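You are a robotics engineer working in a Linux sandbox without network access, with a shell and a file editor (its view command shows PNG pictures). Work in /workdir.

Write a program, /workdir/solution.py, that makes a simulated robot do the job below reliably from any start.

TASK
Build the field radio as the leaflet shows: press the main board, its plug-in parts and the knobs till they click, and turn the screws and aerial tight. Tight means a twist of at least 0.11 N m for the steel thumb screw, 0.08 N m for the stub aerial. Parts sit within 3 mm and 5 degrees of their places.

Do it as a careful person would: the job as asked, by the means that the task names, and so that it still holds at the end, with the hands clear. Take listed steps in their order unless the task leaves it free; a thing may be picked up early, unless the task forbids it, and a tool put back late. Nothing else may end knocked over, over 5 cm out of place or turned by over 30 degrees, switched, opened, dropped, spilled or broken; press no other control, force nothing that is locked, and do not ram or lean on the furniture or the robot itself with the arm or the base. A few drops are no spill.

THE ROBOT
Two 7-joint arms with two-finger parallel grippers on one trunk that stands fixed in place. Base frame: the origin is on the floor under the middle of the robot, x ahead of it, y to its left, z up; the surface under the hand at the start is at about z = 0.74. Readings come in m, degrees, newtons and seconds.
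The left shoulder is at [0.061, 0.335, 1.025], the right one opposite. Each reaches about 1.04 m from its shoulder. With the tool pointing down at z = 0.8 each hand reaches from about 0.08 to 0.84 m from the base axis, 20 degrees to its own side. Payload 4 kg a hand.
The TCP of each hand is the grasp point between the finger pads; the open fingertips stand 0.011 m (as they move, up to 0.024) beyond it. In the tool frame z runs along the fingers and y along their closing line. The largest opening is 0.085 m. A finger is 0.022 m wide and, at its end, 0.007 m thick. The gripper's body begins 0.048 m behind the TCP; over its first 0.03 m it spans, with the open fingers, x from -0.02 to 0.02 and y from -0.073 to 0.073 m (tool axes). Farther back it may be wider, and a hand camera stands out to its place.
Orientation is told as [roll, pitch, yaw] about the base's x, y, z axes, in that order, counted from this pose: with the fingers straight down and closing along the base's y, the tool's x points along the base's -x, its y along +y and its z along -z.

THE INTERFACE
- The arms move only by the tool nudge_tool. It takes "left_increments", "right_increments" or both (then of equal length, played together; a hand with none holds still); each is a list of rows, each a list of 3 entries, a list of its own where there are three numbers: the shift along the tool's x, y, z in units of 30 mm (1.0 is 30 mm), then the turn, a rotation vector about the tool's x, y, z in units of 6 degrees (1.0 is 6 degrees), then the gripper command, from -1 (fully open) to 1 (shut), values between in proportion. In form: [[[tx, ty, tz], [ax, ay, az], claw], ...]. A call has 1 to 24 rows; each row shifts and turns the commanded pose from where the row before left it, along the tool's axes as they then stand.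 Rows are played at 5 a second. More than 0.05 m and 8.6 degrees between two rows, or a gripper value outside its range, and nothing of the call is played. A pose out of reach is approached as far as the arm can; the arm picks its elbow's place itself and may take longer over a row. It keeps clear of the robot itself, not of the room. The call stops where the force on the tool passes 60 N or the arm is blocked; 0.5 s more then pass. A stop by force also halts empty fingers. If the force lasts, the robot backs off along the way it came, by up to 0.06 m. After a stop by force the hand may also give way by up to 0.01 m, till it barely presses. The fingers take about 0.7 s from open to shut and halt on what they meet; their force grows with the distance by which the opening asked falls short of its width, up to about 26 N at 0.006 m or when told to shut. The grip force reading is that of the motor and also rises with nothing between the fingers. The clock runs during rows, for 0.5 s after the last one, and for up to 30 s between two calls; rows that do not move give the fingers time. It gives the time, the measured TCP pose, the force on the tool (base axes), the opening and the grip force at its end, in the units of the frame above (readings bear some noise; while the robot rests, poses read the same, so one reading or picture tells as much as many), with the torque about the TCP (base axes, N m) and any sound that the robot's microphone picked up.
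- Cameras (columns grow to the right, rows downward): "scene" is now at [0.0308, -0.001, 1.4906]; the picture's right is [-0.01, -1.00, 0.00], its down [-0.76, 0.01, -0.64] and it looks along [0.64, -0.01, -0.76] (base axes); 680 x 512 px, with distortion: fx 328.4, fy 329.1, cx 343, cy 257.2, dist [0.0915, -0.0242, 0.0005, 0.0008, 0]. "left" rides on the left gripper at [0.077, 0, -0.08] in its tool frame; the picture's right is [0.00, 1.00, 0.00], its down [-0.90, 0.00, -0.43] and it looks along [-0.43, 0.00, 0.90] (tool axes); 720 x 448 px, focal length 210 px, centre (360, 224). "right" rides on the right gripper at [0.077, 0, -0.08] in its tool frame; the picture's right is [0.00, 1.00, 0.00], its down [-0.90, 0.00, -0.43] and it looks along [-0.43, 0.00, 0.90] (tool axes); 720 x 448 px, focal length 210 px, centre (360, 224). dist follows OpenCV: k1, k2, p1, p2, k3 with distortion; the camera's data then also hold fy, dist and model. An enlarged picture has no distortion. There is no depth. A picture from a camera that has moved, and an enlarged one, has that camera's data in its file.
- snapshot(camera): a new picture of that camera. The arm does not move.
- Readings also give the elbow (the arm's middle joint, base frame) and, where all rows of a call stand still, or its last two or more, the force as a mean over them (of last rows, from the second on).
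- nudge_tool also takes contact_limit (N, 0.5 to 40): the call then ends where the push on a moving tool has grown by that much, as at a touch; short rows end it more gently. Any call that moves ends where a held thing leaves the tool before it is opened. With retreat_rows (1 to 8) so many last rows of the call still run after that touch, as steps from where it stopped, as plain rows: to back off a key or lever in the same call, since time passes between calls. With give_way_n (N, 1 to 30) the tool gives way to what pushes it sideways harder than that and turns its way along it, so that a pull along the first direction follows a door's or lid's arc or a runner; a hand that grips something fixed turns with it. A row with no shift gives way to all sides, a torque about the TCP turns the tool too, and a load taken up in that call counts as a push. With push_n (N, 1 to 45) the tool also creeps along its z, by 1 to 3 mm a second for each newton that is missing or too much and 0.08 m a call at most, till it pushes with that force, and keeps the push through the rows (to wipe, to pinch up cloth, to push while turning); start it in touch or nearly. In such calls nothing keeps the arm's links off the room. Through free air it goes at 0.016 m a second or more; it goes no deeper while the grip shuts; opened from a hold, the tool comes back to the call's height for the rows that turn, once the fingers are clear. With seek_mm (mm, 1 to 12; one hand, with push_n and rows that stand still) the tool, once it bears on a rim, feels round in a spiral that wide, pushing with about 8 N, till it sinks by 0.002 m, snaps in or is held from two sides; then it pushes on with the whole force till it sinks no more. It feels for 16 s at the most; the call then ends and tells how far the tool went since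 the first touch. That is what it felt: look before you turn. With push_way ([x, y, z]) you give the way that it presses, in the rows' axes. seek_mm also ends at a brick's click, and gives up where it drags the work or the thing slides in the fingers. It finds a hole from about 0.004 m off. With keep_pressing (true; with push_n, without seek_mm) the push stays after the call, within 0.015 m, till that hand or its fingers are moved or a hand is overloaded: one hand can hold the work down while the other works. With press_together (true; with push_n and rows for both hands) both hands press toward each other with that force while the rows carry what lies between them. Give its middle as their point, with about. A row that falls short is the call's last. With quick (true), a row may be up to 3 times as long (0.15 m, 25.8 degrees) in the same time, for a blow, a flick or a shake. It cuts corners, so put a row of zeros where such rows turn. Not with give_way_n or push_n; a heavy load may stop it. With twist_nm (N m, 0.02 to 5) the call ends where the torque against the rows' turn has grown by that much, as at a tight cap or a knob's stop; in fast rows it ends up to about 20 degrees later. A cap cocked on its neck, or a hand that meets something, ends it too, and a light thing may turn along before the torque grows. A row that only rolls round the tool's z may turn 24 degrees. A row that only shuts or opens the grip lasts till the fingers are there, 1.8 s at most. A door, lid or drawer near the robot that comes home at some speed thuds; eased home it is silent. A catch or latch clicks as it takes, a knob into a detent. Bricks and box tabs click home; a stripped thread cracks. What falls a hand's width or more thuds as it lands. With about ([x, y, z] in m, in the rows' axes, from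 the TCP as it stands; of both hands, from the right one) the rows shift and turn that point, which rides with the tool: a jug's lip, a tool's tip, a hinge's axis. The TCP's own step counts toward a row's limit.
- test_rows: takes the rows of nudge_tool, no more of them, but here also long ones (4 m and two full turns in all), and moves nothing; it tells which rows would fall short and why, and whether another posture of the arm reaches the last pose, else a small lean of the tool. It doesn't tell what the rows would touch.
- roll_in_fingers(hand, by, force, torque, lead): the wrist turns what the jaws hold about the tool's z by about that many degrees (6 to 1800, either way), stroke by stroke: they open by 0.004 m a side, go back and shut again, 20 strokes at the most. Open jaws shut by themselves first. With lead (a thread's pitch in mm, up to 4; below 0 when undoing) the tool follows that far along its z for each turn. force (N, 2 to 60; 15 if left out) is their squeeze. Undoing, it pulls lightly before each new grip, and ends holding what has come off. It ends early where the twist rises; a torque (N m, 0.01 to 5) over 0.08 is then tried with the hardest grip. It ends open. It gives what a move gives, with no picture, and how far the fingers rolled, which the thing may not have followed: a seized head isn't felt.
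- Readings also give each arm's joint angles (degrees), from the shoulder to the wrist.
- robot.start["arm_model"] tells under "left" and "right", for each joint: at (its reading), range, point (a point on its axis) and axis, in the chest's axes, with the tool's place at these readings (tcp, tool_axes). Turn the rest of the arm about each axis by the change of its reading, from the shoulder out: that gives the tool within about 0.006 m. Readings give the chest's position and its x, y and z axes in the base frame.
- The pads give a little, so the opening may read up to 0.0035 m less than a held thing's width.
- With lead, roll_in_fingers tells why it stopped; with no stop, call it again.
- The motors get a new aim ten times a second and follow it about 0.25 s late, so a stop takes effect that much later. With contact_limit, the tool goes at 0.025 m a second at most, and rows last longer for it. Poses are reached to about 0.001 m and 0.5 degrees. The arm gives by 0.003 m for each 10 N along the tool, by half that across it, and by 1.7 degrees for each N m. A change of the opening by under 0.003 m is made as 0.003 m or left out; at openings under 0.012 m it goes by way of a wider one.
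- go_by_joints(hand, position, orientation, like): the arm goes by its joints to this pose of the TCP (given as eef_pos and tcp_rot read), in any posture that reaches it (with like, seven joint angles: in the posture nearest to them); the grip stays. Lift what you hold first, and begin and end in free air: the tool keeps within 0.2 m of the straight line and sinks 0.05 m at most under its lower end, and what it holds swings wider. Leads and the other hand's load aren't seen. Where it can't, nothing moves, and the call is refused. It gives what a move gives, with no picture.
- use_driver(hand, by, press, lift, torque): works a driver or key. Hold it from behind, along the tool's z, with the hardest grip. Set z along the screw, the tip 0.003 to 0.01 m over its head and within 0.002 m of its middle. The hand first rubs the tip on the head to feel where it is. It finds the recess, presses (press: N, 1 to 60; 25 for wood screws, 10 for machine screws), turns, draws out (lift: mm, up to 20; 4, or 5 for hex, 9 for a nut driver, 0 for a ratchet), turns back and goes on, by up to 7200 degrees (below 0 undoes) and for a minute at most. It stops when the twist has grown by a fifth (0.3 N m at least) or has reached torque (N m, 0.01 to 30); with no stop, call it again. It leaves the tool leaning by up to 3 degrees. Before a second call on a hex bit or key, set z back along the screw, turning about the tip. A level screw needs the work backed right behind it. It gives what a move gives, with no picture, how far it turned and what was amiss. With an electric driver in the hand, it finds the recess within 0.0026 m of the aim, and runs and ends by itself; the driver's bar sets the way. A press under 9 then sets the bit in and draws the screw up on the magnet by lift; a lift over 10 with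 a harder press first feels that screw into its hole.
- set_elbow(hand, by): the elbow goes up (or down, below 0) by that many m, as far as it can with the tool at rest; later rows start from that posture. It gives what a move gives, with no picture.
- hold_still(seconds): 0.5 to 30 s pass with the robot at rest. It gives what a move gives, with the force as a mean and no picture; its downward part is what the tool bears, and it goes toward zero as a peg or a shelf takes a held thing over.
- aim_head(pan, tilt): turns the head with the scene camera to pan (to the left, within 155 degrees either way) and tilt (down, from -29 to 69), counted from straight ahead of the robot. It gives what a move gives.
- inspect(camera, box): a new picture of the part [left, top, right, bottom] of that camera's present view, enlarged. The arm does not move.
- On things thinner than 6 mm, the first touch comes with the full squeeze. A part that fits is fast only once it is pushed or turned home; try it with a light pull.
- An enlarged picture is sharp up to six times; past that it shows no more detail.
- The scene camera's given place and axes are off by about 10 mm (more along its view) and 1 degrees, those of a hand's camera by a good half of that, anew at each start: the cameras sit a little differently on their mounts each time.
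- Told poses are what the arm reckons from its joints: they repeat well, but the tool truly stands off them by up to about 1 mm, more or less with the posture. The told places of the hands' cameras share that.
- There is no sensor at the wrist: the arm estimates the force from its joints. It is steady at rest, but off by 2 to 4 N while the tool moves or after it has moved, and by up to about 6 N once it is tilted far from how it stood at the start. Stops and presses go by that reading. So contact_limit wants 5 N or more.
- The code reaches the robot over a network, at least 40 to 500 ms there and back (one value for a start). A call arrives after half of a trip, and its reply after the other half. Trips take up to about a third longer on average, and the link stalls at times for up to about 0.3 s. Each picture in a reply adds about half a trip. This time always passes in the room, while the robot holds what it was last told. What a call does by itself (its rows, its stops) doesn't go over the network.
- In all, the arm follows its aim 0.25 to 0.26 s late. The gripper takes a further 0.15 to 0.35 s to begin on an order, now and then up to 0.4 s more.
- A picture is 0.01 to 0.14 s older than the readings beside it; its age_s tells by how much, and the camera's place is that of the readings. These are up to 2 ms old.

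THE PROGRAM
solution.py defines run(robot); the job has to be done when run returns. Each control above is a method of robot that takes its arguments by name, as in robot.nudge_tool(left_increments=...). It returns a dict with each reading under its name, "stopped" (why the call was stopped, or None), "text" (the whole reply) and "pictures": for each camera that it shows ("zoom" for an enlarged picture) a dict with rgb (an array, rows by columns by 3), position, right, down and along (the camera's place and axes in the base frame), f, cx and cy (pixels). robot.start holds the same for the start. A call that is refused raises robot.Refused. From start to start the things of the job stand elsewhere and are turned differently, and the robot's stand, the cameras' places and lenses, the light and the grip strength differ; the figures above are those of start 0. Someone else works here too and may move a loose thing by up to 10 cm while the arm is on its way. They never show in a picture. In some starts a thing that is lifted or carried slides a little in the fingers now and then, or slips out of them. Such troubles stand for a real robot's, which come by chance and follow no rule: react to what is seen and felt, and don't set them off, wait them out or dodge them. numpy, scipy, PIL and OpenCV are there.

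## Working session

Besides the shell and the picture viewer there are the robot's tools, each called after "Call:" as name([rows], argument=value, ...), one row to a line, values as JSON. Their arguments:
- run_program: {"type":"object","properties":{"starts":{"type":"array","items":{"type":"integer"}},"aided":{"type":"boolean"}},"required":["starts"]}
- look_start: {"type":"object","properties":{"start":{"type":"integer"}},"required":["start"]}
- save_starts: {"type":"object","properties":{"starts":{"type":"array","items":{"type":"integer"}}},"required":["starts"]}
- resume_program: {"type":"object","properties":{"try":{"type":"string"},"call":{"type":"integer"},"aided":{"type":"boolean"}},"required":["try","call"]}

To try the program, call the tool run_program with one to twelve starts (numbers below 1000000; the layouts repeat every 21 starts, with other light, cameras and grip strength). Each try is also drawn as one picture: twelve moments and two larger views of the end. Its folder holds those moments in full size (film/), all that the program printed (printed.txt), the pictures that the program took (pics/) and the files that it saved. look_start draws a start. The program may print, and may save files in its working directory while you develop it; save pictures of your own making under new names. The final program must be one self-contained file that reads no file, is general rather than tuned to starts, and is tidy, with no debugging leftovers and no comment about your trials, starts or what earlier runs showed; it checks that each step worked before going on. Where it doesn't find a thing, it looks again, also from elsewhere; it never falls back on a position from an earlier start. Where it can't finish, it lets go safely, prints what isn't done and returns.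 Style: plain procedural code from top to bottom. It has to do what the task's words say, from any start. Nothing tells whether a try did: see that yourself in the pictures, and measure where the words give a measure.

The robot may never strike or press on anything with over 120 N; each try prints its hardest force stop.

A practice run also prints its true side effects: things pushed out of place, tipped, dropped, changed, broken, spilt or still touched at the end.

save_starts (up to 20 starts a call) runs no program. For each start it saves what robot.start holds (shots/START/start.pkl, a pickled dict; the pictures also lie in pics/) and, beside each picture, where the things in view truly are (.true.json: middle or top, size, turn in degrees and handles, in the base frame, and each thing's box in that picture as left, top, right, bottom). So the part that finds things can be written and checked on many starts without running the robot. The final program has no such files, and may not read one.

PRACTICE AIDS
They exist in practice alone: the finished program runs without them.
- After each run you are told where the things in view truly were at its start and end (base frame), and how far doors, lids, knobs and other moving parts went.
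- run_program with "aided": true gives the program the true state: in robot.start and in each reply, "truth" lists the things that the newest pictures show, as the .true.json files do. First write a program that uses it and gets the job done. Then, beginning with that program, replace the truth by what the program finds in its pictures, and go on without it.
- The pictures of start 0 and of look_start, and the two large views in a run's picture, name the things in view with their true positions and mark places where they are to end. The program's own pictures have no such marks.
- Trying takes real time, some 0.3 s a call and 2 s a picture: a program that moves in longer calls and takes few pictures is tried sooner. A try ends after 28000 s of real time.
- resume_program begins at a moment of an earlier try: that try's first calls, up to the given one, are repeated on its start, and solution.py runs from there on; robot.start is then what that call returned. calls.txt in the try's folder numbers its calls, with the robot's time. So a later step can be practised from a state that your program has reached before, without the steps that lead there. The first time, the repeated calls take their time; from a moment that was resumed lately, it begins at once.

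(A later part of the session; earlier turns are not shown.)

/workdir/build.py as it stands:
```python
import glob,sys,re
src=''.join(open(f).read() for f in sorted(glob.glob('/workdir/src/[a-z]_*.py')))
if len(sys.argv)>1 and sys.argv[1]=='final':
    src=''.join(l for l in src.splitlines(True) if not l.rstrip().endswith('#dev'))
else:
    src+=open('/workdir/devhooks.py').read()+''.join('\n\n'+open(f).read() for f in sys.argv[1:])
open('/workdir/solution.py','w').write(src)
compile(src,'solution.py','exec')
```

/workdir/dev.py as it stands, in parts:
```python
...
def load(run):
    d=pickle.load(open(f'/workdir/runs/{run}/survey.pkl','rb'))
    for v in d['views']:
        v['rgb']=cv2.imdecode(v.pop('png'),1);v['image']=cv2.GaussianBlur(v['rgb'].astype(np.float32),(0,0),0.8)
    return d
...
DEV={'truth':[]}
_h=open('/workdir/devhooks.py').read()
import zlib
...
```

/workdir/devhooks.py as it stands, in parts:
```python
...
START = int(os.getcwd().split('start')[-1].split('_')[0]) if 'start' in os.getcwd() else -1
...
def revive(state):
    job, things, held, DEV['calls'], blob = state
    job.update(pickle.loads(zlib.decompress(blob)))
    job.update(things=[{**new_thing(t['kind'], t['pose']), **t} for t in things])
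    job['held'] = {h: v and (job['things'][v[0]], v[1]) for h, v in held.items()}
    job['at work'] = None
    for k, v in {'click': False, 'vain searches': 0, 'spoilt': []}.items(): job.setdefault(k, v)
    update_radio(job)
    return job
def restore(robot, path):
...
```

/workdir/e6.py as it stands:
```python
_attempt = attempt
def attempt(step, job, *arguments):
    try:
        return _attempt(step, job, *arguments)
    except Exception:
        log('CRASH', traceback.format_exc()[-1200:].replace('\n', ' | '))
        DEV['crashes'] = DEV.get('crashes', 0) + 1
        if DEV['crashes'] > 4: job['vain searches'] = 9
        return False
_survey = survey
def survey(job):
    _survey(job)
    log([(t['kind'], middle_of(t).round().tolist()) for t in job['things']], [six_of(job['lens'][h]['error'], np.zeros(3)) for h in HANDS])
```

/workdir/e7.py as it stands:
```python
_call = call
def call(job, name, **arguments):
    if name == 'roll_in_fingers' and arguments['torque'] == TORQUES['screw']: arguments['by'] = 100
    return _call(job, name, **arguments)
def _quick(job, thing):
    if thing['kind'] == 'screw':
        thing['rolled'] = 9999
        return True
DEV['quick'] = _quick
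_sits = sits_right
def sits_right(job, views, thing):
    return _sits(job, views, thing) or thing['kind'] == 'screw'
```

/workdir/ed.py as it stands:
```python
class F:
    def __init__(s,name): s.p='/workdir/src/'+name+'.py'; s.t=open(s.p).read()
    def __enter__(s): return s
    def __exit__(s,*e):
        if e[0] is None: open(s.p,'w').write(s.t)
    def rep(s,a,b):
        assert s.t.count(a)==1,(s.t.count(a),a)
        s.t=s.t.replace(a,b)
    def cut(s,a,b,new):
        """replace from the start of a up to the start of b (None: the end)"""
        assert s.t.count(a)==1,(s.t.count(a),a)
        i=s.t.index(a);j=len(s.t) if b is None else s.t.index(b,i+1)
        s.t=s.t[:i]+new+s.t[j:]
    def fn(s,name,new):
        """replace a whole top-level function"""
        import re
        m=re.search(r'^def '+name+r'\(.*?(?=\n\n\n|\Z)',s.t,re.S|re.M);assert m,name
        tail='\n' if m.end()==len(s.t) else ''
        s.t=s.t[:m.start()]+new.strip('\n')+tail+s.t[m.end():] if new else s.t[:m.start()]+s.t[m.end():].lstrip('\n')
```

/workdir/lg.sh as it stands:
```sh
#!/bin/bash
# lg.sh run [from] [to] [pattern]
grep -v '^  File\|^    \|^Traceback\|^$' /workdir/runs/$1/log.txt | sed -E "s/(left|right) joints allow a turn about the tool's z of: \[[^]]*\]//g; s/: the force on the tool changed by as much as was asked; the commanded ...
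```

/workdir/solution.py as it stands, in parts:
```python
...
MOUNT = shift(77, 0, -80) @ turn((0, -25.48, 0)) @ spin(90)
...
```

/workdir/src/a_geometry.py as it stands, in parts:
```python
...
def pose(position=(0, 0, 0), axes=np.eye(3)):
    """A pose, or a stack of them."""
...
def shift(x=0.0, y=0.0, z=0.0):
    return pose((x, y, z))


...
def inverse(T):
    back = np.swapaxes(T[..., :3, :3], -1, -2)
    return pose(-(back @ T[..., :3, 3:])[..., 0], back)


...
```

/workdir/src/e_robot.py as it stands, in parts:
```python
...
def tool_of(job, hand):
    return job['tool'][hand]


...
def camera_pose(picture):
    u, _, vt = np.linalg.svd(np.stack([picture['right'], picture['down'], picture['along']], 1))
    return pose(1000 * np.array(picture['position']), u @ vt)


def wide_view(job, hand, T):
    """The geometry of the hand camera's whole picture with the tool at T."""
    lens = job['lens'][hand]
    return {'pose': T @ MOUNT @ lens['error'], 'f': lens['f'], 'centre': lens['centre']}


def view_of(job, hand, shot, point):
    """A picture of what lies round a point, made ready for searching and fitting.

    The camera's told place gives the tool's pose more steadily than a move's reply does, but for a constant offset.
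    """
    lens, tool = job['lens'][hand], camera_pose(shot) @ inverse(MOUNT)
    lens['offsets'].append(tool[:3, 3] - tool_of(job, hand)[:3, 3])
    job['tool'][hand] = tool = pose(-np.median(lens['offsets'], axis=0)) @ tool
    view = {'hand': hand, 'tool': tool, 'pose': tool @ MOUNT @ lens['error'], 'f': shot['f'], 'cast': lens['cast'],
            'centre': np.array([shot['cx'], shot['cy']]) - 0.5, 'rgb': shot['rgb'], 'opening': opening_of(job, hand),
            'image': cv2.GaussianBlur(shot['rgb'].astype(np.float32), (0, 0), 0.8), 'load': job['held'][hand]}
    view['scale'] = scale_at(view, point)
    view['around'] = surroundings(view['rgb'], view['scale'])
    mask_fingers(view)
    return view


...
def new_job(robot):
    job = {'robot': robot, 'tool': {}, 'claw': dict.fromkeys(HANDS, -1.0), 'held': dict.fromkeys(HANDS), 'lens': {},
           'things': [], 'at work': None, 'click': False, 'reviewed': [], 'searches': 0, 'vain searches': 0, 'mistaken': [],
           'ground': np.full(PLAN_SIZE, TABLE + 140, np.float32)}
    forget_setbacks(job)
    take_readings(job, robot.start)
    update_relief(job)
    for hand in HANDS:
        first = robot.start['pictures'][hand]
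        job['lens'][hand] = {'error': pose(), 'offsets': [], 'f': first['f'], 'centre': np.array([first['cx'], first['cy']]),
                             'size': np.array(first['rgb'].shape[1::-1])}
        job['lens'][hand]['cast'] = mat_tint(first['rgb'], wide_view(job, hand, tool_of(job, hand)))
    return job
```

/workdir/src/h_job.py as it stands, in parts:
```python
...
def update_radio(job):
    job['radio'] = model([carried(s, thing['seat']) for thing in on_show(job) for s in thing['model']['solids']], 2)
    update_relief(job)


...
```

```bash
cd /workdir && export OMP_NUM_THREADS=1 OPENBLAS_NUM_THREADS=1 && python - <<'E'
from ed import F
with F('e_robot') as f:
    f.rep("""    lens, tool = job['lens'][hand], camera_pose(shot) @ inverse(MOUNT)
""","""    lens = job['lens'][hand]
    tool = camera_pose(shot) @ inverse(lens['told mount'])
""")
    f.rep("""        job['lens'][hand] = {'error': pose(), 'offsets': [], 'f': first['f'], 'centre': np.array([first['cx'], first['cy']]),
                             'size': np.array(first['rgb'].shape[1::-1])}
""","""        job['lens'][hand] = {'told mount': told_mount(tool_of(job, hand), camera_pose(first)), 'error': pose(), 'offsets': [],
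                             'f': first['f'], 'centre': np.array([first['cx'], first['cy']]), 'size': np.array(first['rgb'].shape[1::-1])}
""")
    f.rep('''def wide_view(job, hand, T):''','''def told_mount(tool, camera):
    """Where on the hand a camera is told to be; that may be a little farther along its view than the usual place."""
    ahead = (camera - tool @ MOUNT)[2, 3] / camera[2, 2]
    return MOUNT @ shift(z=ahead * (abs(ahead) > 1.5))


def wide_view(job, hand, T):''')
s=open('devhooks.py').read()
s=s.replace("    update_radio(job)\n    return job","    for lens in job['lens'].values(): lens.setdefault('told mount', MOUNT)\n    update_radio(job)\n    return job")
open('devhooks.py','w').write(s)
E
python lint.py | grep -v "unused local"; W=220 ./lg.sh 023_start28 140 335 "route|close|pick|TROUBLE|FEED|SOUGHT|PRESSED|FELT|plug|located|set down|sits|ROLL"
```

```text
duplicates []
unused ['run']
shadows [('hidden_by', 'blocked'), ('match_edges', 'grid'), ('match_edges', 'strips'), ('aspect', 'inside'), ('rows_of', 'move'), ('camera_pose', 'picture'), ('look_pose', 'shown'), ('cheapest_route', 'finish'), ('cheapest_route', 'grip'), ('look_at_plug', 'plug')]
lines 2493 longest 192
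[148 278s w695] FELT processor True -1.7 <err [-0.1 0.8 -0.2] yaw 2 tilt 0/5>
[149 280s w701] route tuner 10.5 [(left, [595, -230, 753], 10), (left, [715, 134, 766], 10)]
[149 280s w705] route tuner 10.2 [(right, [595, -230, 753], 0), (right, [581, -51, 754], 0), (left, [581, -51, 754], 0), (left, [715, 134, 766], 0)]
[156 294s w733] close tuner 0.41 moved [-12.3 3. 17.7] <err [-75.2 -2.9 18.6] yaw 38 tilt 80/0>
[156 294s w733] TROUBLE the tuner is not where it was
[176 314s w779] located tuner 117 [ 658. -225. 762.] 2 False
[176 314s w780] located knob 78 [ 495. -182. 751.] 88 False
[176 314s w780] route tuner 12.8 [(left, [658, -225, 754], 5), (left, [715, 134, 766], 5)]
[176 314s w784] route tuner 9.8 [(right, [658, -225, 754], 2), (right, [581, -51, 754], 0), (left, [581, -51, 754], 0), (left, [715, 134, 766], 0)]
[181 326s w804] close tuner 1.34 moved [ 0.3 0.5 -0.2] <err [ 0.3 -0.1 1.5] yaw -1 tilt 0/0>
[181 326s w805] route tuner 13.8 [(left, [658, -224, 754], 5), (left, [715, 134, 766], 5)]
[181 326s w810] route tuner 9.8 [(right, [658, -224, 754], 0), (right, [581, -51, 754], 0), (left, [581, -51, 754], 0), (left, [715, 134, 766], 0)]
[185 339s w822] pick tuner right short -0.4 width 21.0 21.2 lean 0.0 spare 14 off [-0.4 -0.3 0.4 -0.2 -0.1 0.2]
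[187 341s w830] route tuner 7.9 [(right, [0, 0, 0], 0), (right, [581, -51, 754], 0), (left, [581, -51, 754], 0), (left, [715, 134, 766], 0)]
[192 352s w845] set down, short 0.2
[194 356s w851] route tuner 2.3 [(left, [582, -51, 754], 0), (left, [715, 134, 766], 0)]
[201 365s w865] close tuner 1.36 moved [-0.5 0.6 -1.2] <err [-0.7 0.1 0.4] yaw -0 tilt 0/0>
[201 365s w865] route tuner 2.3 [(left, [581, -50, 753], 0), (left, [715, 134, 766], 0)]
[205 375s w872] pick tuner left short -0.5 width 30.0 30.0 lean 0.0 spare 14 off [ 0.3 -0.3 0.1 -0. 0.1 0.4]
[207 376s w875] route tuner 0.0 [(left, [0, 0, 0], 0), (left, [715, 134, 766], 0)]
[215 388s w902] FEED tuner short 5.6 rim 7 lean 1.0 off [ 0.1 -0.5]
[216 400s w925] SOUGHT short 0.2 off [0.3 1. ]
[217 402s w929] PRESSED tuner True short -0.4
[225 417s w954] FELT tuner True -0.6 <err [-0.6 0.6 0.1] yaw -1 tilt 0/0>
[226 419s w957] route display 2.5 [(right, [714, -101, 754], 9), (right, [714, 26, 765], 10)]
[233 430s w979] close display 1.46 moved [-0.1 0.2 -0.2] <err [ 0.2 -1.1 1.8] yaw 180 tilt 0/0>
[233 430s w979] route display 2.5 [(right, [714, -101, 754], 10), (right, [714, 26, 765], 10)]
[237 440s w988] pick display right short 0.0 width 28 27.9 lean 10.0 spare 14 off [ 0.7 0.1 -0.3 -0.3 0.1 0.1]
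[239 443s w993] route display 0.3 [(right, [0, 0, 0], 10), (right, [714, 26, 765], 10)]
[247 454s w1015] FEED display short 6.1 rim 7 lean 10.0 off [-0.8 1.2]
[248 462s w1043] SOUGHT short 4.2 off [-0.6 0.8]
[249 464s w1051] PRESSED display True short 0.1
[259 487s w1095] FELT display True -0.8 <err [-0. 0.4 -1. ] yaw -0 tilt 0/6>
[260 488s w1109] route crystal ROUGH [(inf, None), (np.float64(8.1), np.int64(22)), (np.float64(8.1), np.int64(22))] [(left, [593, 439, 761], 4), (right, [625, -304, 761], 4)]
[265 500s w1123] close crystal 1.36 moved [1. 1.1 1.9] <err [0.4 0.8 1.5] tilt 90/90>
[265 500s w1135] route crystal ROUGH [(inf, None), (np.float64(inf), np.int64(21)), (np.float64(inf), np.int64(22))] [(left, [610, -336, 760], 0), (right, [610, -336, 760], 0)]
[265 500s w1135] route crystal SHOVE [(left, np.float64(0.0), array([536.5, 26.5, 804.3]), None)]
[270 515s w1148] close crystal 1.44 moved [-0.6 -0.3 -0.6] <err [-0.2 0.5 0.8] tilt 90/90>
[270 515s w1159] route crystal ROUGH [(inf, None), (np.float64(6.0), np.int64(22)), (np.float64(8.0), np.int64(22))] [(left, [593, 439, 760], 0), (right, [625, -304, 760], 0)]
[275 530s w1177] close crystal 1.34 moved [0.6 0.2 0.3] <err [0.4 0.7 1.1] tilt 90/90>
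[275 530s w1186] route crystal ROUGH [(inf, None), (np.float64(inf), np.int64(21)), (np.float64(inf), np.int64(22))] [(left, [610, -336, 760], 0), (right, [610, -336, 760], 0)]
[275 530s w1186] route crystal SHOVE [(left, np.float64(0.0), array([536.5, 26.4, 804.3]), None)]
[280 544s w1201] close crystal 1.44 moved [-0.7 -0.1 -0.3] <err [-0.3 0.6 0.8] tilt 90/90>
[280 544s w1210] route crystal ROUGH [(inf, None), (np.float64(6.0), np.int64(22)), (np.float64(8.0), np.int64(22))] [(left, [593, 439, 760], 0), (right, [625, -304, 760], 0)]
[284 559s w1222] pick crystal left short 3.5 width 22 29.2 lean 0.0 spare 7 off [-0.6 -0.1 -3.5 -0.1 0. 0. ]
[286 562s w1228] TROUBLE the fingers missed the crystal
[286 562s w1235] route crystal ROUGH [(inf, None), (np.float64(8.0), np.int64(22)), (np.float64(8.0), np.int64(22))] [(left, [593, 439, 760], 0), (right, [625, -304, 760], 0)]
[290 572s w1250] close crystal 1.34 moved [ 0.6 -0. 0.6] <err [0.3 0.6 1.4] tilt 90/90>
[290 572s w1264] route crystal ROUGH [(inf, None), (np.float64(inf), np.int64(21)), (np.float64(inf), np.int64(22))] [(left, [610, -336, 760], 0), (right, [610, -336, 760], 0)]
[290 572s w1264] route crystal SHOVE [(left, np.float64(0.0), array([536.4, 26.3, 804.3]), None)]
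[295 587s w1280] close crystal 1.46 moved [-0.3 0.2 -0.1] <err [0.1 0.7 1.3] tilt 90/90>
[295 587s w1287] route crystal ROUGH [(inf, None), (np.float64(6.0), np.int64(22)), (np.float64(8.0), np.int64(22))] [(left, [593, 439, 760], 0), (right, [625, -340, 760], 0)]
[300 601s w1304] close crystal 1.31 moved [ 0. -0. -0.4] <err [0.1 0.7 0.9] tilt 90/90>
[300 601s w1312] route crystal ROUGH [(inf, None), (np.float64(6.0), np.int64(22)), (np.float64(8.0), np.int64(22))] [(left, [593, 439, 760], 0), (right, [625, -340, 760], 0)]
[304 616s w1324] pick crystal left short -0.1 width 22 22.5 lean 0.0 spare 7 off [ 0.4 -0.2 -0.3 -0.1 0.1 -0.3]
[311 627s w1340] set down, short -1.7
[313 630s w1366] route crystal 18.5 [(left, [594, 439, 758], 0), (left, [600, 443, 760], 0), (right, [600, 443, 760], 60), (right, [714, 76, 765], 30)]
[318 653s w1389] close crystal 1.32 moved [-0. 0.8 0.6] <err [-0.2 -0.3 0.9] tilt 90/90>
[318 653s w1414] route crystal 18.5 [(left, [594, 439, 759], 0), (left, [600, 443, 760], 0), (right, [600, 443, 760], 60), (right, [714, 76, 765], 30)]
[322 684s w1443] pick crystal left short -0.1 width 21 20.8 lean 0.0 spare 14 off [ 0.9 -0.2 0.1 -0. -0.1 -0.1]
[324 686s w1458] route crystal 17.8 [(left, [0, 0, 0], 90), (left, [600, 443, 760], 0), (right, [600, 443, 760], 60), (right, [714, 76, 765], 30)]
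[329 703s w1478] set down, short -1.2
[331 706s w1482] route crystal 13.5 [(right, [600, 443, 759], 60), (right, [714, 76, 765], 30)]
[331 706s w1492] route crystal 13.5 [(right, [600, 443, 759], 60), (right, [714, 76, 765], 30)]
```

```bash
cd /workdir && export OMP_NUM_THREADS=1 OPENBLAS_NUM_THREADS=1 && cat > t83.py <<'E'
import glob,pickle,sys,numpy as np
for run in sorted(glob.glob(f'runs/{sys.argv[1]}_start*')):
    last={}
    for f in sorted(glob.glob(run+'/k/*'))[-110:]:
        tr=pickle.load(open(f,'rb'))['truth']; seen={}
        for t in tr:
            if 'centre' in t: seen.setdefault(t['name'],[]).append(t)
        for n,L in seen.items():
            if len(L)>=len(last.get(n,[])): last[n]=L
    print(run[5:],' '.join(f"{n.split()[-2 if 'module' in n else -1]}:"+','.join(f"{t.get('tilt')}" for t in L) for n,L in last.items() if 'shirt' not in n))
E
python t83.py 023
```

```text
023_start22 battery:0 lid:0 board:0 tuner:0 processor:0 display:0 crystal:0 buzzer:0 shield:0 screw:0,0,0,0 knob:0,0,0
023_start26 battery:0 lid:0 board:0 tuner:0 processor:1 display:0 crystal:0 buzzer:0 shield:0 screw:0,0,0,0 knob:0,0,0
023_start27 battery:0 lid:0 board:0 tuner:0 processor:2 display:0 crystal:0 buzzer:0 shield:0 screw:0,0,0,0 knob:0,0,0
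023_start28 battery:0 lid:0 board:0 tuner:0 processor:1 display:1 crystal:0 buzzer:0 shield:0 screw:0,0,0,0 knob:0,0,0
023_start30 battery:0 lid:0 board:0 tuner:0 processor:1 display:0 crystal:0 buzzer:0 shield:0 screw:0,0,0,0 knob:0,0,0
023_start34 battery:0 lid:0 board:0 tuner:0 processor:1 display:0 crystal:0 buzzer:0 shield:0 screw:0,0,0,0 knob:0,0,0
023_start37 battery:0 lid:0 board:0 tuner:0 processor:1 display:0 crystal:0 buzzer:0 shield:0 screw:0,0,0,0 knob:0,0,0
023_start60 battery:0 lid:0 board:0 tuner:0 processor:0 display:0 crystal:0 buzzer:0 shield:0 screw:0,0,0,0 knob:0,0,0
```

```bash
cd /workdir && export OMP_NUM_THREADS=1 OPENBLAS_NUM_THREADS=1 && python - <<'E'
s=open('e7.py').read()
open('e9.py','w').write("FULL = START in (42, 46)\n"+s.replace("if name == 'roll_in_fingers' and","if not FULL and name == 'roll_in_fingers' and").replace("if thing['kind'] == 'screw':\n        thing","if not FULL and thing['kind'] == 'screw':\n        thing").replace("or thing['kind'] == 'screw'","or not FULL and thing['kind'] == 'screw'"))
E
cat e9.py; python build.py e6.py e9.py; df -h /workdir | tail -1; du -sh runs
```

```text
FULL = START in (42, 46)
_call = call
def call(job, name, **arguments):
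    if not FULL and name == 'roll_in_fingers' and arguments['torque'] == TORQUES['screw']: arguments['by'] = 100
    return _call(job, name, **arguments)
def _quick(job, thing):
    if not FULL and thing['kind'] == 'screw':
        thing['rolled'] = 9999
        return True
DEV['quick'] = _quick
_sits = sits_right
def sits_right(job, views, thing):
    return _sits(job, views, thing) or not FULL and thing['kind'] == 'screw'
/dev/vda        252G  7.5G   74G  10% /
5.6G	runs
```

Call:
run_program(starts=[42,46,44,50,52,53,54,56], aided=true)

```text
start 42: the program ran to its end; ended at 2304 s after 840 calls; force stops 0; side effects: none; picture: runs/025_start42/film.png
truly, at the start (base frame, m): orange battery middle [0.553, 0.093, 0.761], turned 115.0 degrees; radio lid middle [0.77, 0.3, 0.78], turned -90.0 degrees; green main board middle [0.645, 0.295, 0.771], turned -90.0 degrees; red tuner module middle [0.753, -0.176, 0.76], turned 37.0 degrees; blue processor module middle [0.643, -0.312, 0.76], turned -177.0 degrees; purple display module middle [0.69, -0.422, 0.751], turned 66.0 degrees; silver crystal middle [0.562, -0.067, 0.758], turned -8.0 degrees; black buzzer middle [0.884, -0.241, 0.749], turned 165.0 degrees; tin shield middle [0.799, 0.126, 0.762], turned 93.0 degrees; steel thumb screw middle [0.575, -0.109, 0.762], turned 102.0 degrees; steel thumb screw middle [0.535, -0.173, 0.762], turned 35.0 degrees; steel thumb screw middle [0.625, -0.385, 0.762], turned 94.0 degrees; steel thumb screw middle [0.74, -0.26, 0.762], turned -33.0 degrees; black radio knob middle [0.596, -0.164, 0.761], turned 151.0 degrees; black radio knob middle [0.494, -0.248, 0.751], turned -87.0 degrees; black radio knob middle [0.823, -0.376, 0.761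], turned -144.0 degrees
truly, at the end (base frame, m): orange battery middle [0.704, -0.068, 0.765], turned 90.0 degrees; radio lid middle [0.705, 0.019, 0.802], turned -90.0 degrees; green main board middle [0.715, 0.031, 0.767], turned -90.0 degrees; red tuner module middle [0.715, 0.083, 0.773], turned -90.0 degrees; purple display module middle [0.714, -0.025, 0.774], turned -91.0 degrees; silver crystal middle [0.715, 0.026, 0.773], turned -90.0 degrees; black buzzer middle [0.714, 0.006, 0.774], turned 88.0 degrees; tin shield middle [0.715, 0.083, 0.775], turned 90.0 degrees; steel thumb screw middle [0.655, 0.119, 0.794], turned -20.0 degrees; steel thumb screw middle [0.654, -0.081, 0.794], turned 176.0 degrees; steel thumb screw middle [0.755, 0.119, 0.794], turned -49.0 degrees; steel thumb screw middle [0.754, -0.081, 0.794], turned -113.0 degrees; black radio knob middle [0.667, 0.027, 0.802], turned 165.0 degrees; black radio knob middle [0.667, 0.077, 0.802], turned -3.0 degrees; black radio knob middle [0.667, -0.023, 0.802], turned -115.0 degrees; stub aerial middle [0.712, -0.063, 0.842], turned -59.0 degrees
Trouble: the battery is not where it was.
The radio is built.

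start 46: the program ran to its end; ended at 2750 s after 916 calls; force stops 0; side effects: none; picture: runs/025_start46/film.png
truly, at the start (base frame, m): orange battery middle [0.509, 0.32, 0.759], turned 108.0 degrees; radio lid middle [0.77, 0.35, 0.78], turned -90.0 degrees; green main board middle [0.645, 0.345, 0.771], turned -90.0 degrees; red tuner module middle [0.727, -0.103, 0.76], turned 92.0 degrees; blue processor module middle [0.869, -0.279, 0.75], turned 158.0 degrees; purple display module middle [0.76, -0.321, 0.761], turned -124.0 degrees; silver crystal middle [0.611, 0.097, 0.758], turned 89.0 degrees; black buzzer middle [0.604, -0.417, 0.749], turned 30.0 degrees; tin shield middle [0.522, 0.107, 0.762], turned -178.0 degrees; steel thumb screw middle [0.542, -0.167, 0.762], turned 142.0 degrees; steel thumb screw middle [0.662, -0.114, 0.762], turned -88.0 degrees; steel thumb screw middle [0.493, -0.045, 0.748], turned 161.0 degrees; steel thumb screw middle [0.846, -0.333, 0.762], turned 135.0 degrees; black radio knob middle [0.551, -0.062, 0.761], turned -155.0 degrees; black radio knob middle [0.637, -0.196, 0.761], turned 24.0 degrees; black radio knob middle [0.835, -0.133, 0.761], turned 97.0 degrees
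truly, at the end (base frame, m): orange battery middle [0.704, -0.018, 0.765], turned 90.0 degrees; radio lid middle [0.705, 0.069, 0.802], turned -90.0 degrees; green main board middle [0.715, 0.081, 0.767], turned -90.0 degrees; red tuner module middle [0.715, 0.133, 0.773], turned -91.0 degrees; blue processor module middle [0.715, 0.099, 0.774], turned -90.0 degrees; purple display module middle [0.715, 0.025, 0.774], turned -90.0 degrees; silver crystal middle [0.715, 0.076, 0.773], turned -90.0 degrees; tin shield middle [0.715, 0.133, 0.775], turned 90.0 degrees; steel thumb screw middle [0.654, -0.031, 0.794], turned -68.0 degrees; steel thumb screw middle [0.655, 0.169, 0.794], turned -35.0 degrees; steel thumb screw middle [0.755, 0.169, 0.794], turned -170.0 degrees; steel thumb screw middle [0.754, -0.031, 0.794], turned -113.0 degrees; black radio knob middle [0.667, 0.127, 0.802], turned -127.0 degrees; black radio knob middle [0.667, 0.077, 0.802], turned 17.0 degrees; black radio knob middle [0.667, 0.027, 0.802], turned 124.0 degrees; stub aerial middle [0.712, -0.013, 0.842], turned -56.0 degrees
Trouble: the processor is not in its place.
Trouble: the screw could not be put down there.
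The radio is built.

start 44: the program ran to its end; ended at 1471 s after 785 calls; force stops 0; side effects: none; picture: runs/025_start44/film.png
truly, at the start (base frame, m): orange battery middle [0.596, 0.136, 0.761], turned -23.0 degrees; radio lid middle [0.77, 0.4, 0.78], turned -90.0 degrees; green main board middle [0.645, 0.395, 0.771], turned -90.0 degrees; red tuner module middle [0.896, -0.112, 0.748], turned 11.0 degrees; blue processor module middle [0.616, -0.291, 0.76], turned 58.0 degrees; purple display module middle [0.755, -0.195, 0.761], turned 168.0 degrees; silver crystal middle [0.724, -0.269, 0.758], turned -126.0 degrees; black buzzer middle [0.613, -0.238, 0.761], turned 87.0 degrees; tin shield middle [0.622, -0.164, 0.762], turned -163.0 degrees; steel thumb screw middle [0.57, -0.009, 0.762], turned -126.0 degrees; steel thumb screw middle [0.54, -0.149, 0.762], turned 4.0 degrees; steel thumb screw middle [0.615, 0.081, 0.762], turned -27.0 degrees; steel thumb screw middle [0.768, -0.019, 0.762], turned -105.0 degrees; black radio knob middle [0.653, -0.043, 0.761], turned 141.0 degrees; black radio knob middle [0.531, -0.069, 0.761], turned 177.0 degrees; black radio knob middle [0.488, 0.029, 0.751], turned -89.0 degrees
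truly, at the end (base frame, m): orange battery middle [0.705, 0.033, 0.765], turned -90.0 degrees; radio lid middle [0.705, 0.119, 0.802], turned -90.0 degrees; green main board middle [0.715, 0.132, 0.767], turned -90.0 degrees; blue processor module middle [0.715, 0.15, 0.774], turned -90.0 degrees; purple display module middle [0.715, 0.076, 0.774], turned -90.0 degrees; silver crystal middle [0.715, 0.127, 0.773], turned -90.0 degrees; black buzzer middle [0.715, 0.107, 0.774], turned 0.0 degrees; tin shield middle [0.715, 0.184, 0.775], turned 90.0 degrees; steel thumb screw middle [0.755, 0.02, 0.8], turned 116.0 degrees; steel thumb screw middle [0.655, 0.02, 0.8], turned -15.0 degrees; steel thumb screw middle [0.655, 0.22, 0.8], turned 45.0 degrees; steel thumb screw middle [0.755, 0.22, 0.8], turned 146.0 degrees; black radio knob middle [0.667, 0.078, 0.802], turned 148.0 degrees; black radio knob middle [0.667, 0.178, 0.802], turned -162.0 degrees; black radio knob middle [0.667, 0.128, 0.802], turned 104.0 degrees; stub aerial middle [0.714, 0.037, 0.842], turned -97.0 degrees
The radio is built.

start 50: the program ran to its end; ended at 1489 s after 803 calls; force stops 0; side effects: none; picture: runs/025_start50/film.png
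truly, at the start (base frame, m): orange battery middle [0.587, 0.177, 0.761], turned -114.0 degrees; radio lid middle [0.77, 0.35, 0.78], turned -90.0 degrees; green main board middle [0.645, 0.345, 0.771], turned -90.0 degrees; red tuner module middle [0.599, 0.005, 0.76], turned 146.0 degrees; blue processor module middle [0.768, -0.268, 0.761], turned -163.0 degrees; purple display module middle [0.635, -0.3, 0.761], turned 163.0 degrees; silver crystal middle [0.825, 0.028, 0.758], turned 143.0 degrees; black buzzer middle [0.834, -0.016, 0.761], turned 146.0 degrees; tin shield middle [0.779, -0.368, 0.76], turned 3.0 degrees; steel thumb screw middle [0.543, -0.197, 0.762], turned 22.0 degrees; steel thumb screw middle [0.662, -0.193, 0.762], turned -48.0 degrees; steel thumb screw middle [0.721, -0.221, 0.764], turned 107.0 degrees; steel thumb screw middle [0.557, -0.324, 0.762], turned 24.0 degrees; black radio knob middle [0.611, -0.1, 0.761], turned -14.0 degrees; black radio knob middle [0.526, -0.108, 0.761], turned 140.0 degrees; black radio knob middle [0.683, -0.267, 0.761], turned 5.0 degrees
truly, at the end (base frame, m): orange battery middle [0.706, -0.017, 0.765], turned -90.0 degrees; radio lid middle [0.705, 0.069, 0.802], turned -90.0 degrees; green main board middle [0.715, 0.081, 0.767], turned -90.0 degrees; red tuner module middle [0.715, 0.133, 0.773], turned -91.0 degrees; blue processor module middle [0.715, 0.099, 0.774], turned -90.0 degrees; purple display module middle [0.715, 0.025, 0.774], turned -90.0 degrees; silver crystal middle [0.715, 0.076, 0.773], turned -89.0 degrees; black buzzer middle [0.715, 0.056, 0.774], turned 89.0 degrees; tin shield middle [0.715, 0.133, 0.775], turned 90.0 degrees; steel thumb screw middle [0.655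, -0.031, 0.8], turned 132.0 degrees; steel thumb screw middle [0.655, 0.169, 0.8], turned 13.0 degrees; steel thumb screw middle [0.755, -0.031, 0.8], turned 28.0 degrees; steel thumb screw middle [0.755, 0.169, 0.8], turned 12.0 degrees; black radio knob middle [0.667, 0.077, 0.802], turned 1.0 degrees; black radio knob middle [0.667, 0.127, 0.802], turned 128.0 degrees; black radio knob middle [0.667, 0.027, 0.802], turned 48.0 degrees
Trouble: the processor is not where it was.
Trouble: the screw could not be put down there.
The radio is built.

start 52: the program ran to its end; ended at 1406 s after 746 calls; force stops 0; side effects: none; picture: runs/025_start52/film.png
truly, at the start (base frame, m): orange battery middle [0.516, 0.374, 0.761], turned 132.0 degrees; radio lid middle [0.77, 0.5, 0.78], turned -90.0 degrees; green main board middle [0.645, 0.495, 0.771], turned -90.0 degrees; red tuner module middle [0.497, -0.073, 0.748], turned 92.0 degrees; blue processor module middle [0.684, -0.078, 0.76], turned -63.0 degrees; purple display module middle [0.784, 0.055, 0.761], turned 28.0 degrees; silver crystal middle [0.732, 0.076, 0.758], turned 142.0 degrees; black buzzer middle [0.599, -0.147, 0.761], turned 52.0 degrees; tin shield middle [0.711, -0.217, 0.76], turned -30.0 degrees; steel thumb screw middle [0.527, 0.001, 0.762], turned 135.0 degrees; steel thumb screw middle [0.6, 0.091, 0.762], turned -87.0 degrees; steel thumb screw middle [0.664, -0.019, 0.762], turned 116.0 degrees; steel thumb screw middle [0.827, -0.192, 0.762], turned -9.0 degrees; black radio knob middle [0.659, 0.057, 0.761], turned 44.0 degrees; black radio knob middle [0.609, -0.047, 0.761], turned 29.0 degrees; black radio knob middle [0.781, -0.223, 0.749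], turned 117.0 degrees
truly, at the end (base frame, m): orange battery middle [0.706, 0.133, 0.765], turned 90.0 degrees; radio lid middle [0.704, 0.22, 0.802], turned -90.0 degrees; red tuner module middle [0.715, 0.284, 0.773], turned -90.0 degrees; blue processor module middle [0.715, 0.25, 0.774], turned -90.0 degrees; purple display module middle [0.715, 0.176, 0.774], turned -90.0 degrees; silver crystal middle [0.715, 0.227, 0.773], turned -89.0 degrees; black buzzer middle [0.715, 0.207, 0.774], turned -1.0 degrees; steel thumb screw middle [0.655, 0.32, 0.8], turned 27.0 degrees; steel thumb screw middle [0.755, 0.32, 0.8], turned 179.0 degrees; steel thumb screw middle [0.655, 0.12, 0.8], turned -155.0 degrees; steel thumb screw middle [0.755, 0.12, 0.8], turned 140.0 degrees; black radio knob middle [0.667, 0.228, 0.802], turned 59.0 degrees; black radio knob middle [0.667, 0.178, 0.802], turned 37.0 degrees; black radio knob middle [0.667, 0.278, 0.802], turned 50.0 degrees; stub aerial middle [0.713, 0.138, 0.842], turned -46.0 degrees
The radio is built.

start 53: the program ran to its end; ended at 2225 s after 1011 calls; force stops 0; side effects: none; picture: runs/025_start53/film.png
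truly, at the start (base frame, m): orange battery middle [0.49, 0.17, 0.753], turned 173.0 degrees; radio lid middle [0.77, 0.5, 0.78], turned -90.0 degrees; green main board middle [0.645, 0.495, 0.771], turned -90.0 degrees; red tuner module middle [0.622, -0.207, 0.76], turned 27.0 degrees; blue processor module middle [0.788, -0.144, 0.762], turned -2.0 degrees; purple display module middle [0.825, 0.107, 0.761], turned 115.0 degrees; silver crystal middle [0.738, -0.179, 0.758], turned -70.0 degrees; black buzzer middle [0.532, -0.157, 0.761], turned 31.0 degrees; tin shield middle [0.596, 0.257, 0.762], turned 104.0 degrees; steel thumb screw middle [0.591, -0.014, 0.762], turned 110.0 degrees; steel thumb screw middle [0.544, -0.006, 0.762], turned -109.0 degrees; steel thumb screw middle [0.582, 0.113, 0.762], turned 74.0 degrees; steel thumb screw middle [0.723, -0.127, 0.762], turned 42.0 degrees; black radio knob middle [0.518, 0.091, 0.761], turned 126.0 degrees; black radio knob middle [0.543, 0.037, 0.761], turned 137.0 degrees; black radio knob middle [0.484, -0.231, 0.749], turned -52.0 degrees
truly, at the end (base frame, m): orange battery middle [0.705, 0.132, 0.765], turned -90.0 degrees; radio lid middle [0.704, 0.22, 0.802], turned -90.0 degrees; purple display module middle [0.715, 0.175, 0.774], turned -89.0 degrees; tin shield middle [0.714, 0.283, 0.775], turned 90.0 degrees; steel thumb screw middle [0.655, 0.119, 0.8], turned -122.0 degrees; steel thumb screw middle [0.655, 0.319, 0.8], turned 91.0 degrees; steel thumb screw middle [0.755, 0.319, 0.8], turned 4.0 degrees; steel thumb screw middle [0.755, 0.119, 0.8], turned 117.0 degrees; black radio knob middle [0.667, 0.227, 0.802], turned 147.0 degrees; black radio knob middle [0.667, 0.177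, 0.802], turned 121.0 degrees; black radio knob middle [0.667, 0.277, 0.802], turned -42.0 degrees; stub aerial middle [0.712, 0.138, 0.842], turned -80.0 degrees
Trouble: the knob is not to be seen.
Trouble: the knob is not to be seen.
Trouble: the knob is not to be seen.
The radio is built.

start 54: the program ran to its end; ended at 1662 s after 828 calls; force stops 0; side effects: none; picture: runs/025_start54/film.png
truly, at the start (base frame, m): orange battery middle [0.561, 0.036, 0.761], turned 105.0 degrees; radio lid middle [0.77, 0.35, 0.78], turned -90.0 degrees; green main board middle [0.645, 0.345, 0.771], turned -90.0 degrees; red tuner module middle [0.835, -0.331, 0.76], turned -116.0 degrees; blue processor module middle [0.846, -0.193, 0.76], turned -88.0 degrees; purple display module middle [0.78, -0.322, 0.761], turned -99.0 degrees; silver crystal middle [0.517, -0.345, 0.758], turned 148.0 degrees; black buzzer middle [0.652, -0.247, 0.761], turned -156.0 degrees; tin shield middle [0.516, -0.247, 0.762], turned -160.0 degrees; steel thumb screw middle [0.582, -0.073, 0.762], turned 102.0 degrees; steel thumb screw middle [0.641, -0.116, 0.762], turned -54.0 degrees; steel thumb screw middle [0.729, -0.158, 0.762], turned -100.0 degrees; steel thumb screw middle [0.722, -0.304, 0.762], turned 162.0 degrees; black radio knob middle [0.49, -0.176, 0.751], turned -86.0 degrees; black radio knob middle [0.61, -0.161, 0.761], turned -123.0 degrees; black radio knob middle [0.815, 0.019, 0.761], turned -136.0 degrees
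truly, at the end (base frame, m): orange battery middle [0.707, -0.018, 0.765], turned 90.0 degrees; radio lid middle [0.706, 0.07, 0.802], turned -90.0 degrees; green main board middle [0.716, 0.081, 0.767], turned -90.0 degrees; blue processor module middle [0.716, 0.099, 0.774], turned -90.0 degrees; purple display module middle [0.716, 0.025, 0.774], turned -90.0 degrees; black buzzer middle [0.716, 0.056, 0.774], turned -3.0 degrees; steel thumb screw middle [0.656, 0.169, 0.8], turned 75.0 degrees; steel thumb screw middle [0.756, -0.031, 0.8], turned 63.0 degrees; steel thumb screw middle [0.756, 0.169, 0.8], turned 117.0 degrees; steel thumb screw middle [0.656, -0.031, 0.8], turned -20.0 degrees; black radio knob middle [0.668, 0.127, 0.802], turned 116.0 degrees; black radio knob middle [0.668, 0.077, 0.802], turned -99.0 degrees; black radio knob middle [0.668, 0.027, 0.802], turned -173.0 degrees; stub aerial middle [0.714, -0.012, 0.842], turned -52.0 degrees; teal t-shirt middle [0.629, 0.685, 0.778], its own corners (two of the hem, then the upper outer ends) [[0.638, 0.807, 0.746], [0.619, 0.659, 0.745], [0.686, 0.679, 0.745], [0.653, 0.723, 0.75]], the middle of its top edge [0.655, 0.727, 0.77], 18% lying open; laundry basket middle [0.625, 0.69, 0.78], turned -90.0 degrees
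Trouble: the lid slipped out of the fingers.
Trouble: the screw slipped out of the fingers.
The radio is built.

start 56: the program ran to its end; ended at 1595 s after 801 calls; force stops 0; side effects: none; picture: runs/025_start56/film.png
truly, at the start (base frame, m): orange battery middle [0.561, 0.39, 0.761], turned 78.0 degrees; radio lid middle [0.77, 0.4, 0.78], turned -90.0 degrees; green main board middle [0.645, 0.395, 0.771], turned -90.0 degrees; red tuner module middle [0.586, 0.201, 0.76], turned -112.0 degrees; blue processor module middle [0.82, -0.114, 0.762], turned -78.0 degrees; purple display module middle [0.747, -0.134, 0.762], turned 35.0 degrees; silver crystal middle [0.649, -0.161, 0.758], turned 147.0 degrees; black buzzer middle [0.839, -0.061, 0.761], turned 7.0 degrees; tin shield middle [0.742, -0.222, 0.762], turned 26.0 degrees; steel thumb screw middle [0.548, -0.147, 0.765], turned -169.0 degrees; steel thumb screw middle [0.566, -0.013, 0.762], turned -126.0 degrees; steel thumb screw middle [0.535, 0.159, 0.762], turned 50.0 degrees; steel thumb screw middle [0.803, -0.263, 0.762], turned -93.0 degrees; black radio knob middle [0.632, -0.112, 0.761], turned -27.0 degrees; black radio knob middle [0.601, -0.056, 0.761], turned 56.0 degrees; black radio knob middle [0.639, -0.256, 0.761], turned -74.0 degrees
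truly, at the end (base frame, m): orange battery middle [0.706, 0.032, 0.765], turned -91.0 degrees; radio lid middle [0.705, 0.119, 0.802], turned -90.0 degrees; green main board middle [0.716, 0.131, 0.767], turned -90.0 degrees; red tuner module middle [0.716, 0.183, 0.773], turned -90.0 degrees; blue processor module middle [0.716, 0.149, 0.774], turned -90.0 degrees; purple display module middle [0.716, 0.075, 0.774], turned -90.0 degrees; black buzzer middle [0.716, 0.106, 0.774], turned -90.0 degrees; steel thumb screw middle [0.756, 0.219, 0.8], turned 153.0 degrees; steel thumb screw middle [0.656, 0.019, 0.8], turned 121.0 degrees; steel thumb screw middle [0.756, 0.019, 0.8], turned -79.0 degrees; steel thumb screw middle [0.656, 0.219, 0.8], turned 170.0 degrees; black radio knob middle [0.668, 0.177, 0.802], turned -21.0 degrees; black radio knob middle [0.668, 0.077, 0.802], turned 47.0 degrees; black radio knob middle [0.668, 0.127, 0.802], turned 15.0 degrees; stub aerial middle [0.713, 0.037, 0.842], turned -86.0 degrees; teal t-shirt middle [0.629, 0.736, 0.778], its own corners (two of the hem, then the upper outer ends) [[0.637, 0.857, 0.746], [0.618, 0.709, 0.745], [0.686, 0.73, 0.745], [0.653, 0.773, 0.75]], the middle of its top edge [0.655, 0.778, 0.77], 18% lying open
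Trouble: the screw is not where it was.
The radio is built.
```

```bash
cd /workdir && export OMP_NUM_THREADS=1 OPENBLAS_NUM_THREADS=1; python t83.py 025; W=170 ./lg.sh 025_start53 0 2000 "located (knob|buzz|.*holder)|TROUBLE|close knob|route knob" | head -40; cat t74.py; ls runs/025_start53/k | grep -E "search|survey"
```

```text
025_start42 battery:0 lid:0 board:0 tuner:0 processor:0 display:0 crystal:0 buzzer:0 shield:0 screw:0,0,0,0 knob:0,0,0
025_start44 battery:0 lid:0 board:0 tuner:0 processor:0 display:0 crystal:0 buzzer:0 shield:0 screw:0,0,0,0 knob:0,0,0
025_start46 battery:0 lid:0 board:0 tuner:0 processor:1 display:0 crystal:0 buzzer:0 shield:0 screw:0,0,0,0 knob:0,0,0
025_start50 battery:0 lid:0 board:0 tuner:0 processor:0 display:0 crystal:0 buzzer:0 shield:0 screw:0,0,0,0 knob:0,0,0
025_start52 battery:0 lid:0 board:0 tuner:0 processor:0 display:0 crystal:0 buzzer:0 shield:0 screw:0,0,0,0 knob:0,0,0
025_start53 battery:0 lid:0 board:0 tuner:0 processor:0 display:0 buzzer:0 shield:0 screw:0,0,0,0 knob:0,0,0 aerial:0 crystal:0
025_start54 battery:0 lid:0 board:0 tuner:0 processor:0 display:0 crystal:0 buzzer:0 shield:0 screw:0,0,0,0 knob:0,0,0
025_start56 battery:0 lid:0 board:0 tuner:0 processor:0 display:0 crystal:0 buzzer:0 shield:0 screw:0,0,0,0 knob:0,0,0 aerial:0
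[70 110s w265] located processor holder 152 [794. -35. 758.] 1 False
[70 110s w265] located crystal holder 139 [719. -30. 758.] 1 False
[70 110s w265] located tuner holder 135 [794. 36. 758.] 1 False
[70 110s w265] located buzzer holder 129 [720. -90. 758.] 1 False
[70 110s w265] located display holder 120 [ 795. -120. 758.] 1 False
[70 110s w302] located knob 147 [542. 36. 762.] 1 False
[70 110s w302] located knob 147 [517. 90. 762.] 1 False
[70 110s w302] located buzzer 102 [ 532. -157. 762.] 0 False
[657 1472s w2739] route knob 0.4 [(left, [542, 36, 753], 1), (left, [666, 178, 793], 0)]
[662 1482s w2750] close knob 1.36 moved [ 0.2 0.6 -0.1] <err [-0.5 -0.2 0.7] tilt 0/0>
[662 1482s w2751] route knob 0.2 [(left, [542, 37, 753], 0), (left, [666, 178, 793], 0)]
[668 1494s w2762] route knob 0.0 [(left, [0, 0, 0], 0), (left, [666, 178, 793], 0)]
[680 1516s w2808] route knob 0.4 [(left, [517, 90, 753], 1), (left, [666, 228, 794], 0)]
[685 1524s w2818] close knob 1.34 moved [ 0.5 0.8 -0.4] <err [-0.4 0.1 0.3] tilt 0/0>
[685 1524s w2819] route knob 0.4 [(left, [518, 91, 753], 0), (left, [666, 228, 794], 0)]
[691 1536s w2833] route knob 0.0 [(left, [0, 0, 0], 0), (left, [666, 228, 794], 0)]
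[754 1627s w2971] TROUBLE the knob is not to be seen
[810 1711s w3061] TROUBLE the knob is not to be seen
[862 1792s w3152] TROUBLE the knob is not to be seen
[914 1870s w3238] located knob 43 [ 484. -231. 753.] 22 False
[914 1870s w3239] route knob 1.0 [(left, [482, -230, 745], 4), (left, [666, 277, 794], 20)]
[921 1892s w3262] close knob 1.06 moved [-1.9 0.4 -4.3] <err [-1.5 0.3 -0.3] tilt 180/180>
[921 1892s w3267] route knob 17.9 [(left, [483, -231, 757], 60), (left, [575, 163, 763], 30), (right, [575, 163, 763], 50), (right, [666, 277, 794], 40)]
[927 1908s w3282] close knob 1.27 moved [ 0.4 -0.4 -0.7] <err [-1.1 -0.1 -1. ] tilt 177/180>
[927 1908s w3286] route knob 17.4 [(left, [483, -231, 757], 48), (left, [568, 209, 763], 40), (left, [568, 209, 763], 60), (left, [666, 277, 794], 30)]
[933 1924s w3303] route knob 13.8 [(left, [0, 0, 0], 130), (left, [568, 209, 763], 40), (left, [568, 209, 763], 60), (left, [666, 277, 794], 30)]
[941 1942s w3334] route knob 6.6 [(left, [569, 209, 763], 60), (left, [666, 277, 794], 30)]
[946 1950s w3344] close knob 1.39 moved [-1.8 2.9 0.5] <err [-0.2 -0.5 0.4] tilt 90/90>
[946 1950s w3345] route knob 6.5 [(left, [567, 212, 763], 60), (left, [666, 277, 794], 30)]
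[953 1963s w3371] route knob 0.9 [(left, [0, 0, 0], 30), (left, [666, 277, 794], 30)]
import sys
from dev import *
d=loadk(glob.glob(f'runs/{sys.argv[1]}/k/{sys.argv[2]}_search*')[0])
t=[t for t in DEV['truth'] if sys.argv[3] in t['name']];print(t)
p=np.array(t[0]['centre'])*1000
vs=sorted(d['views'],key=lambda v:np.linalg.norm((project(v,p)-np.array(v['rgb'].shape[1::-1])/2)/v['rgb'].shape[1::-1]))[:4]
save('a',[v['rgb'] for v in vs],2)
0070_survey_.pkl
0754_search_knob.pkl
0810_search_knob.pkl
0862_search_knob.pkl
0914_search_knob.pkl
```

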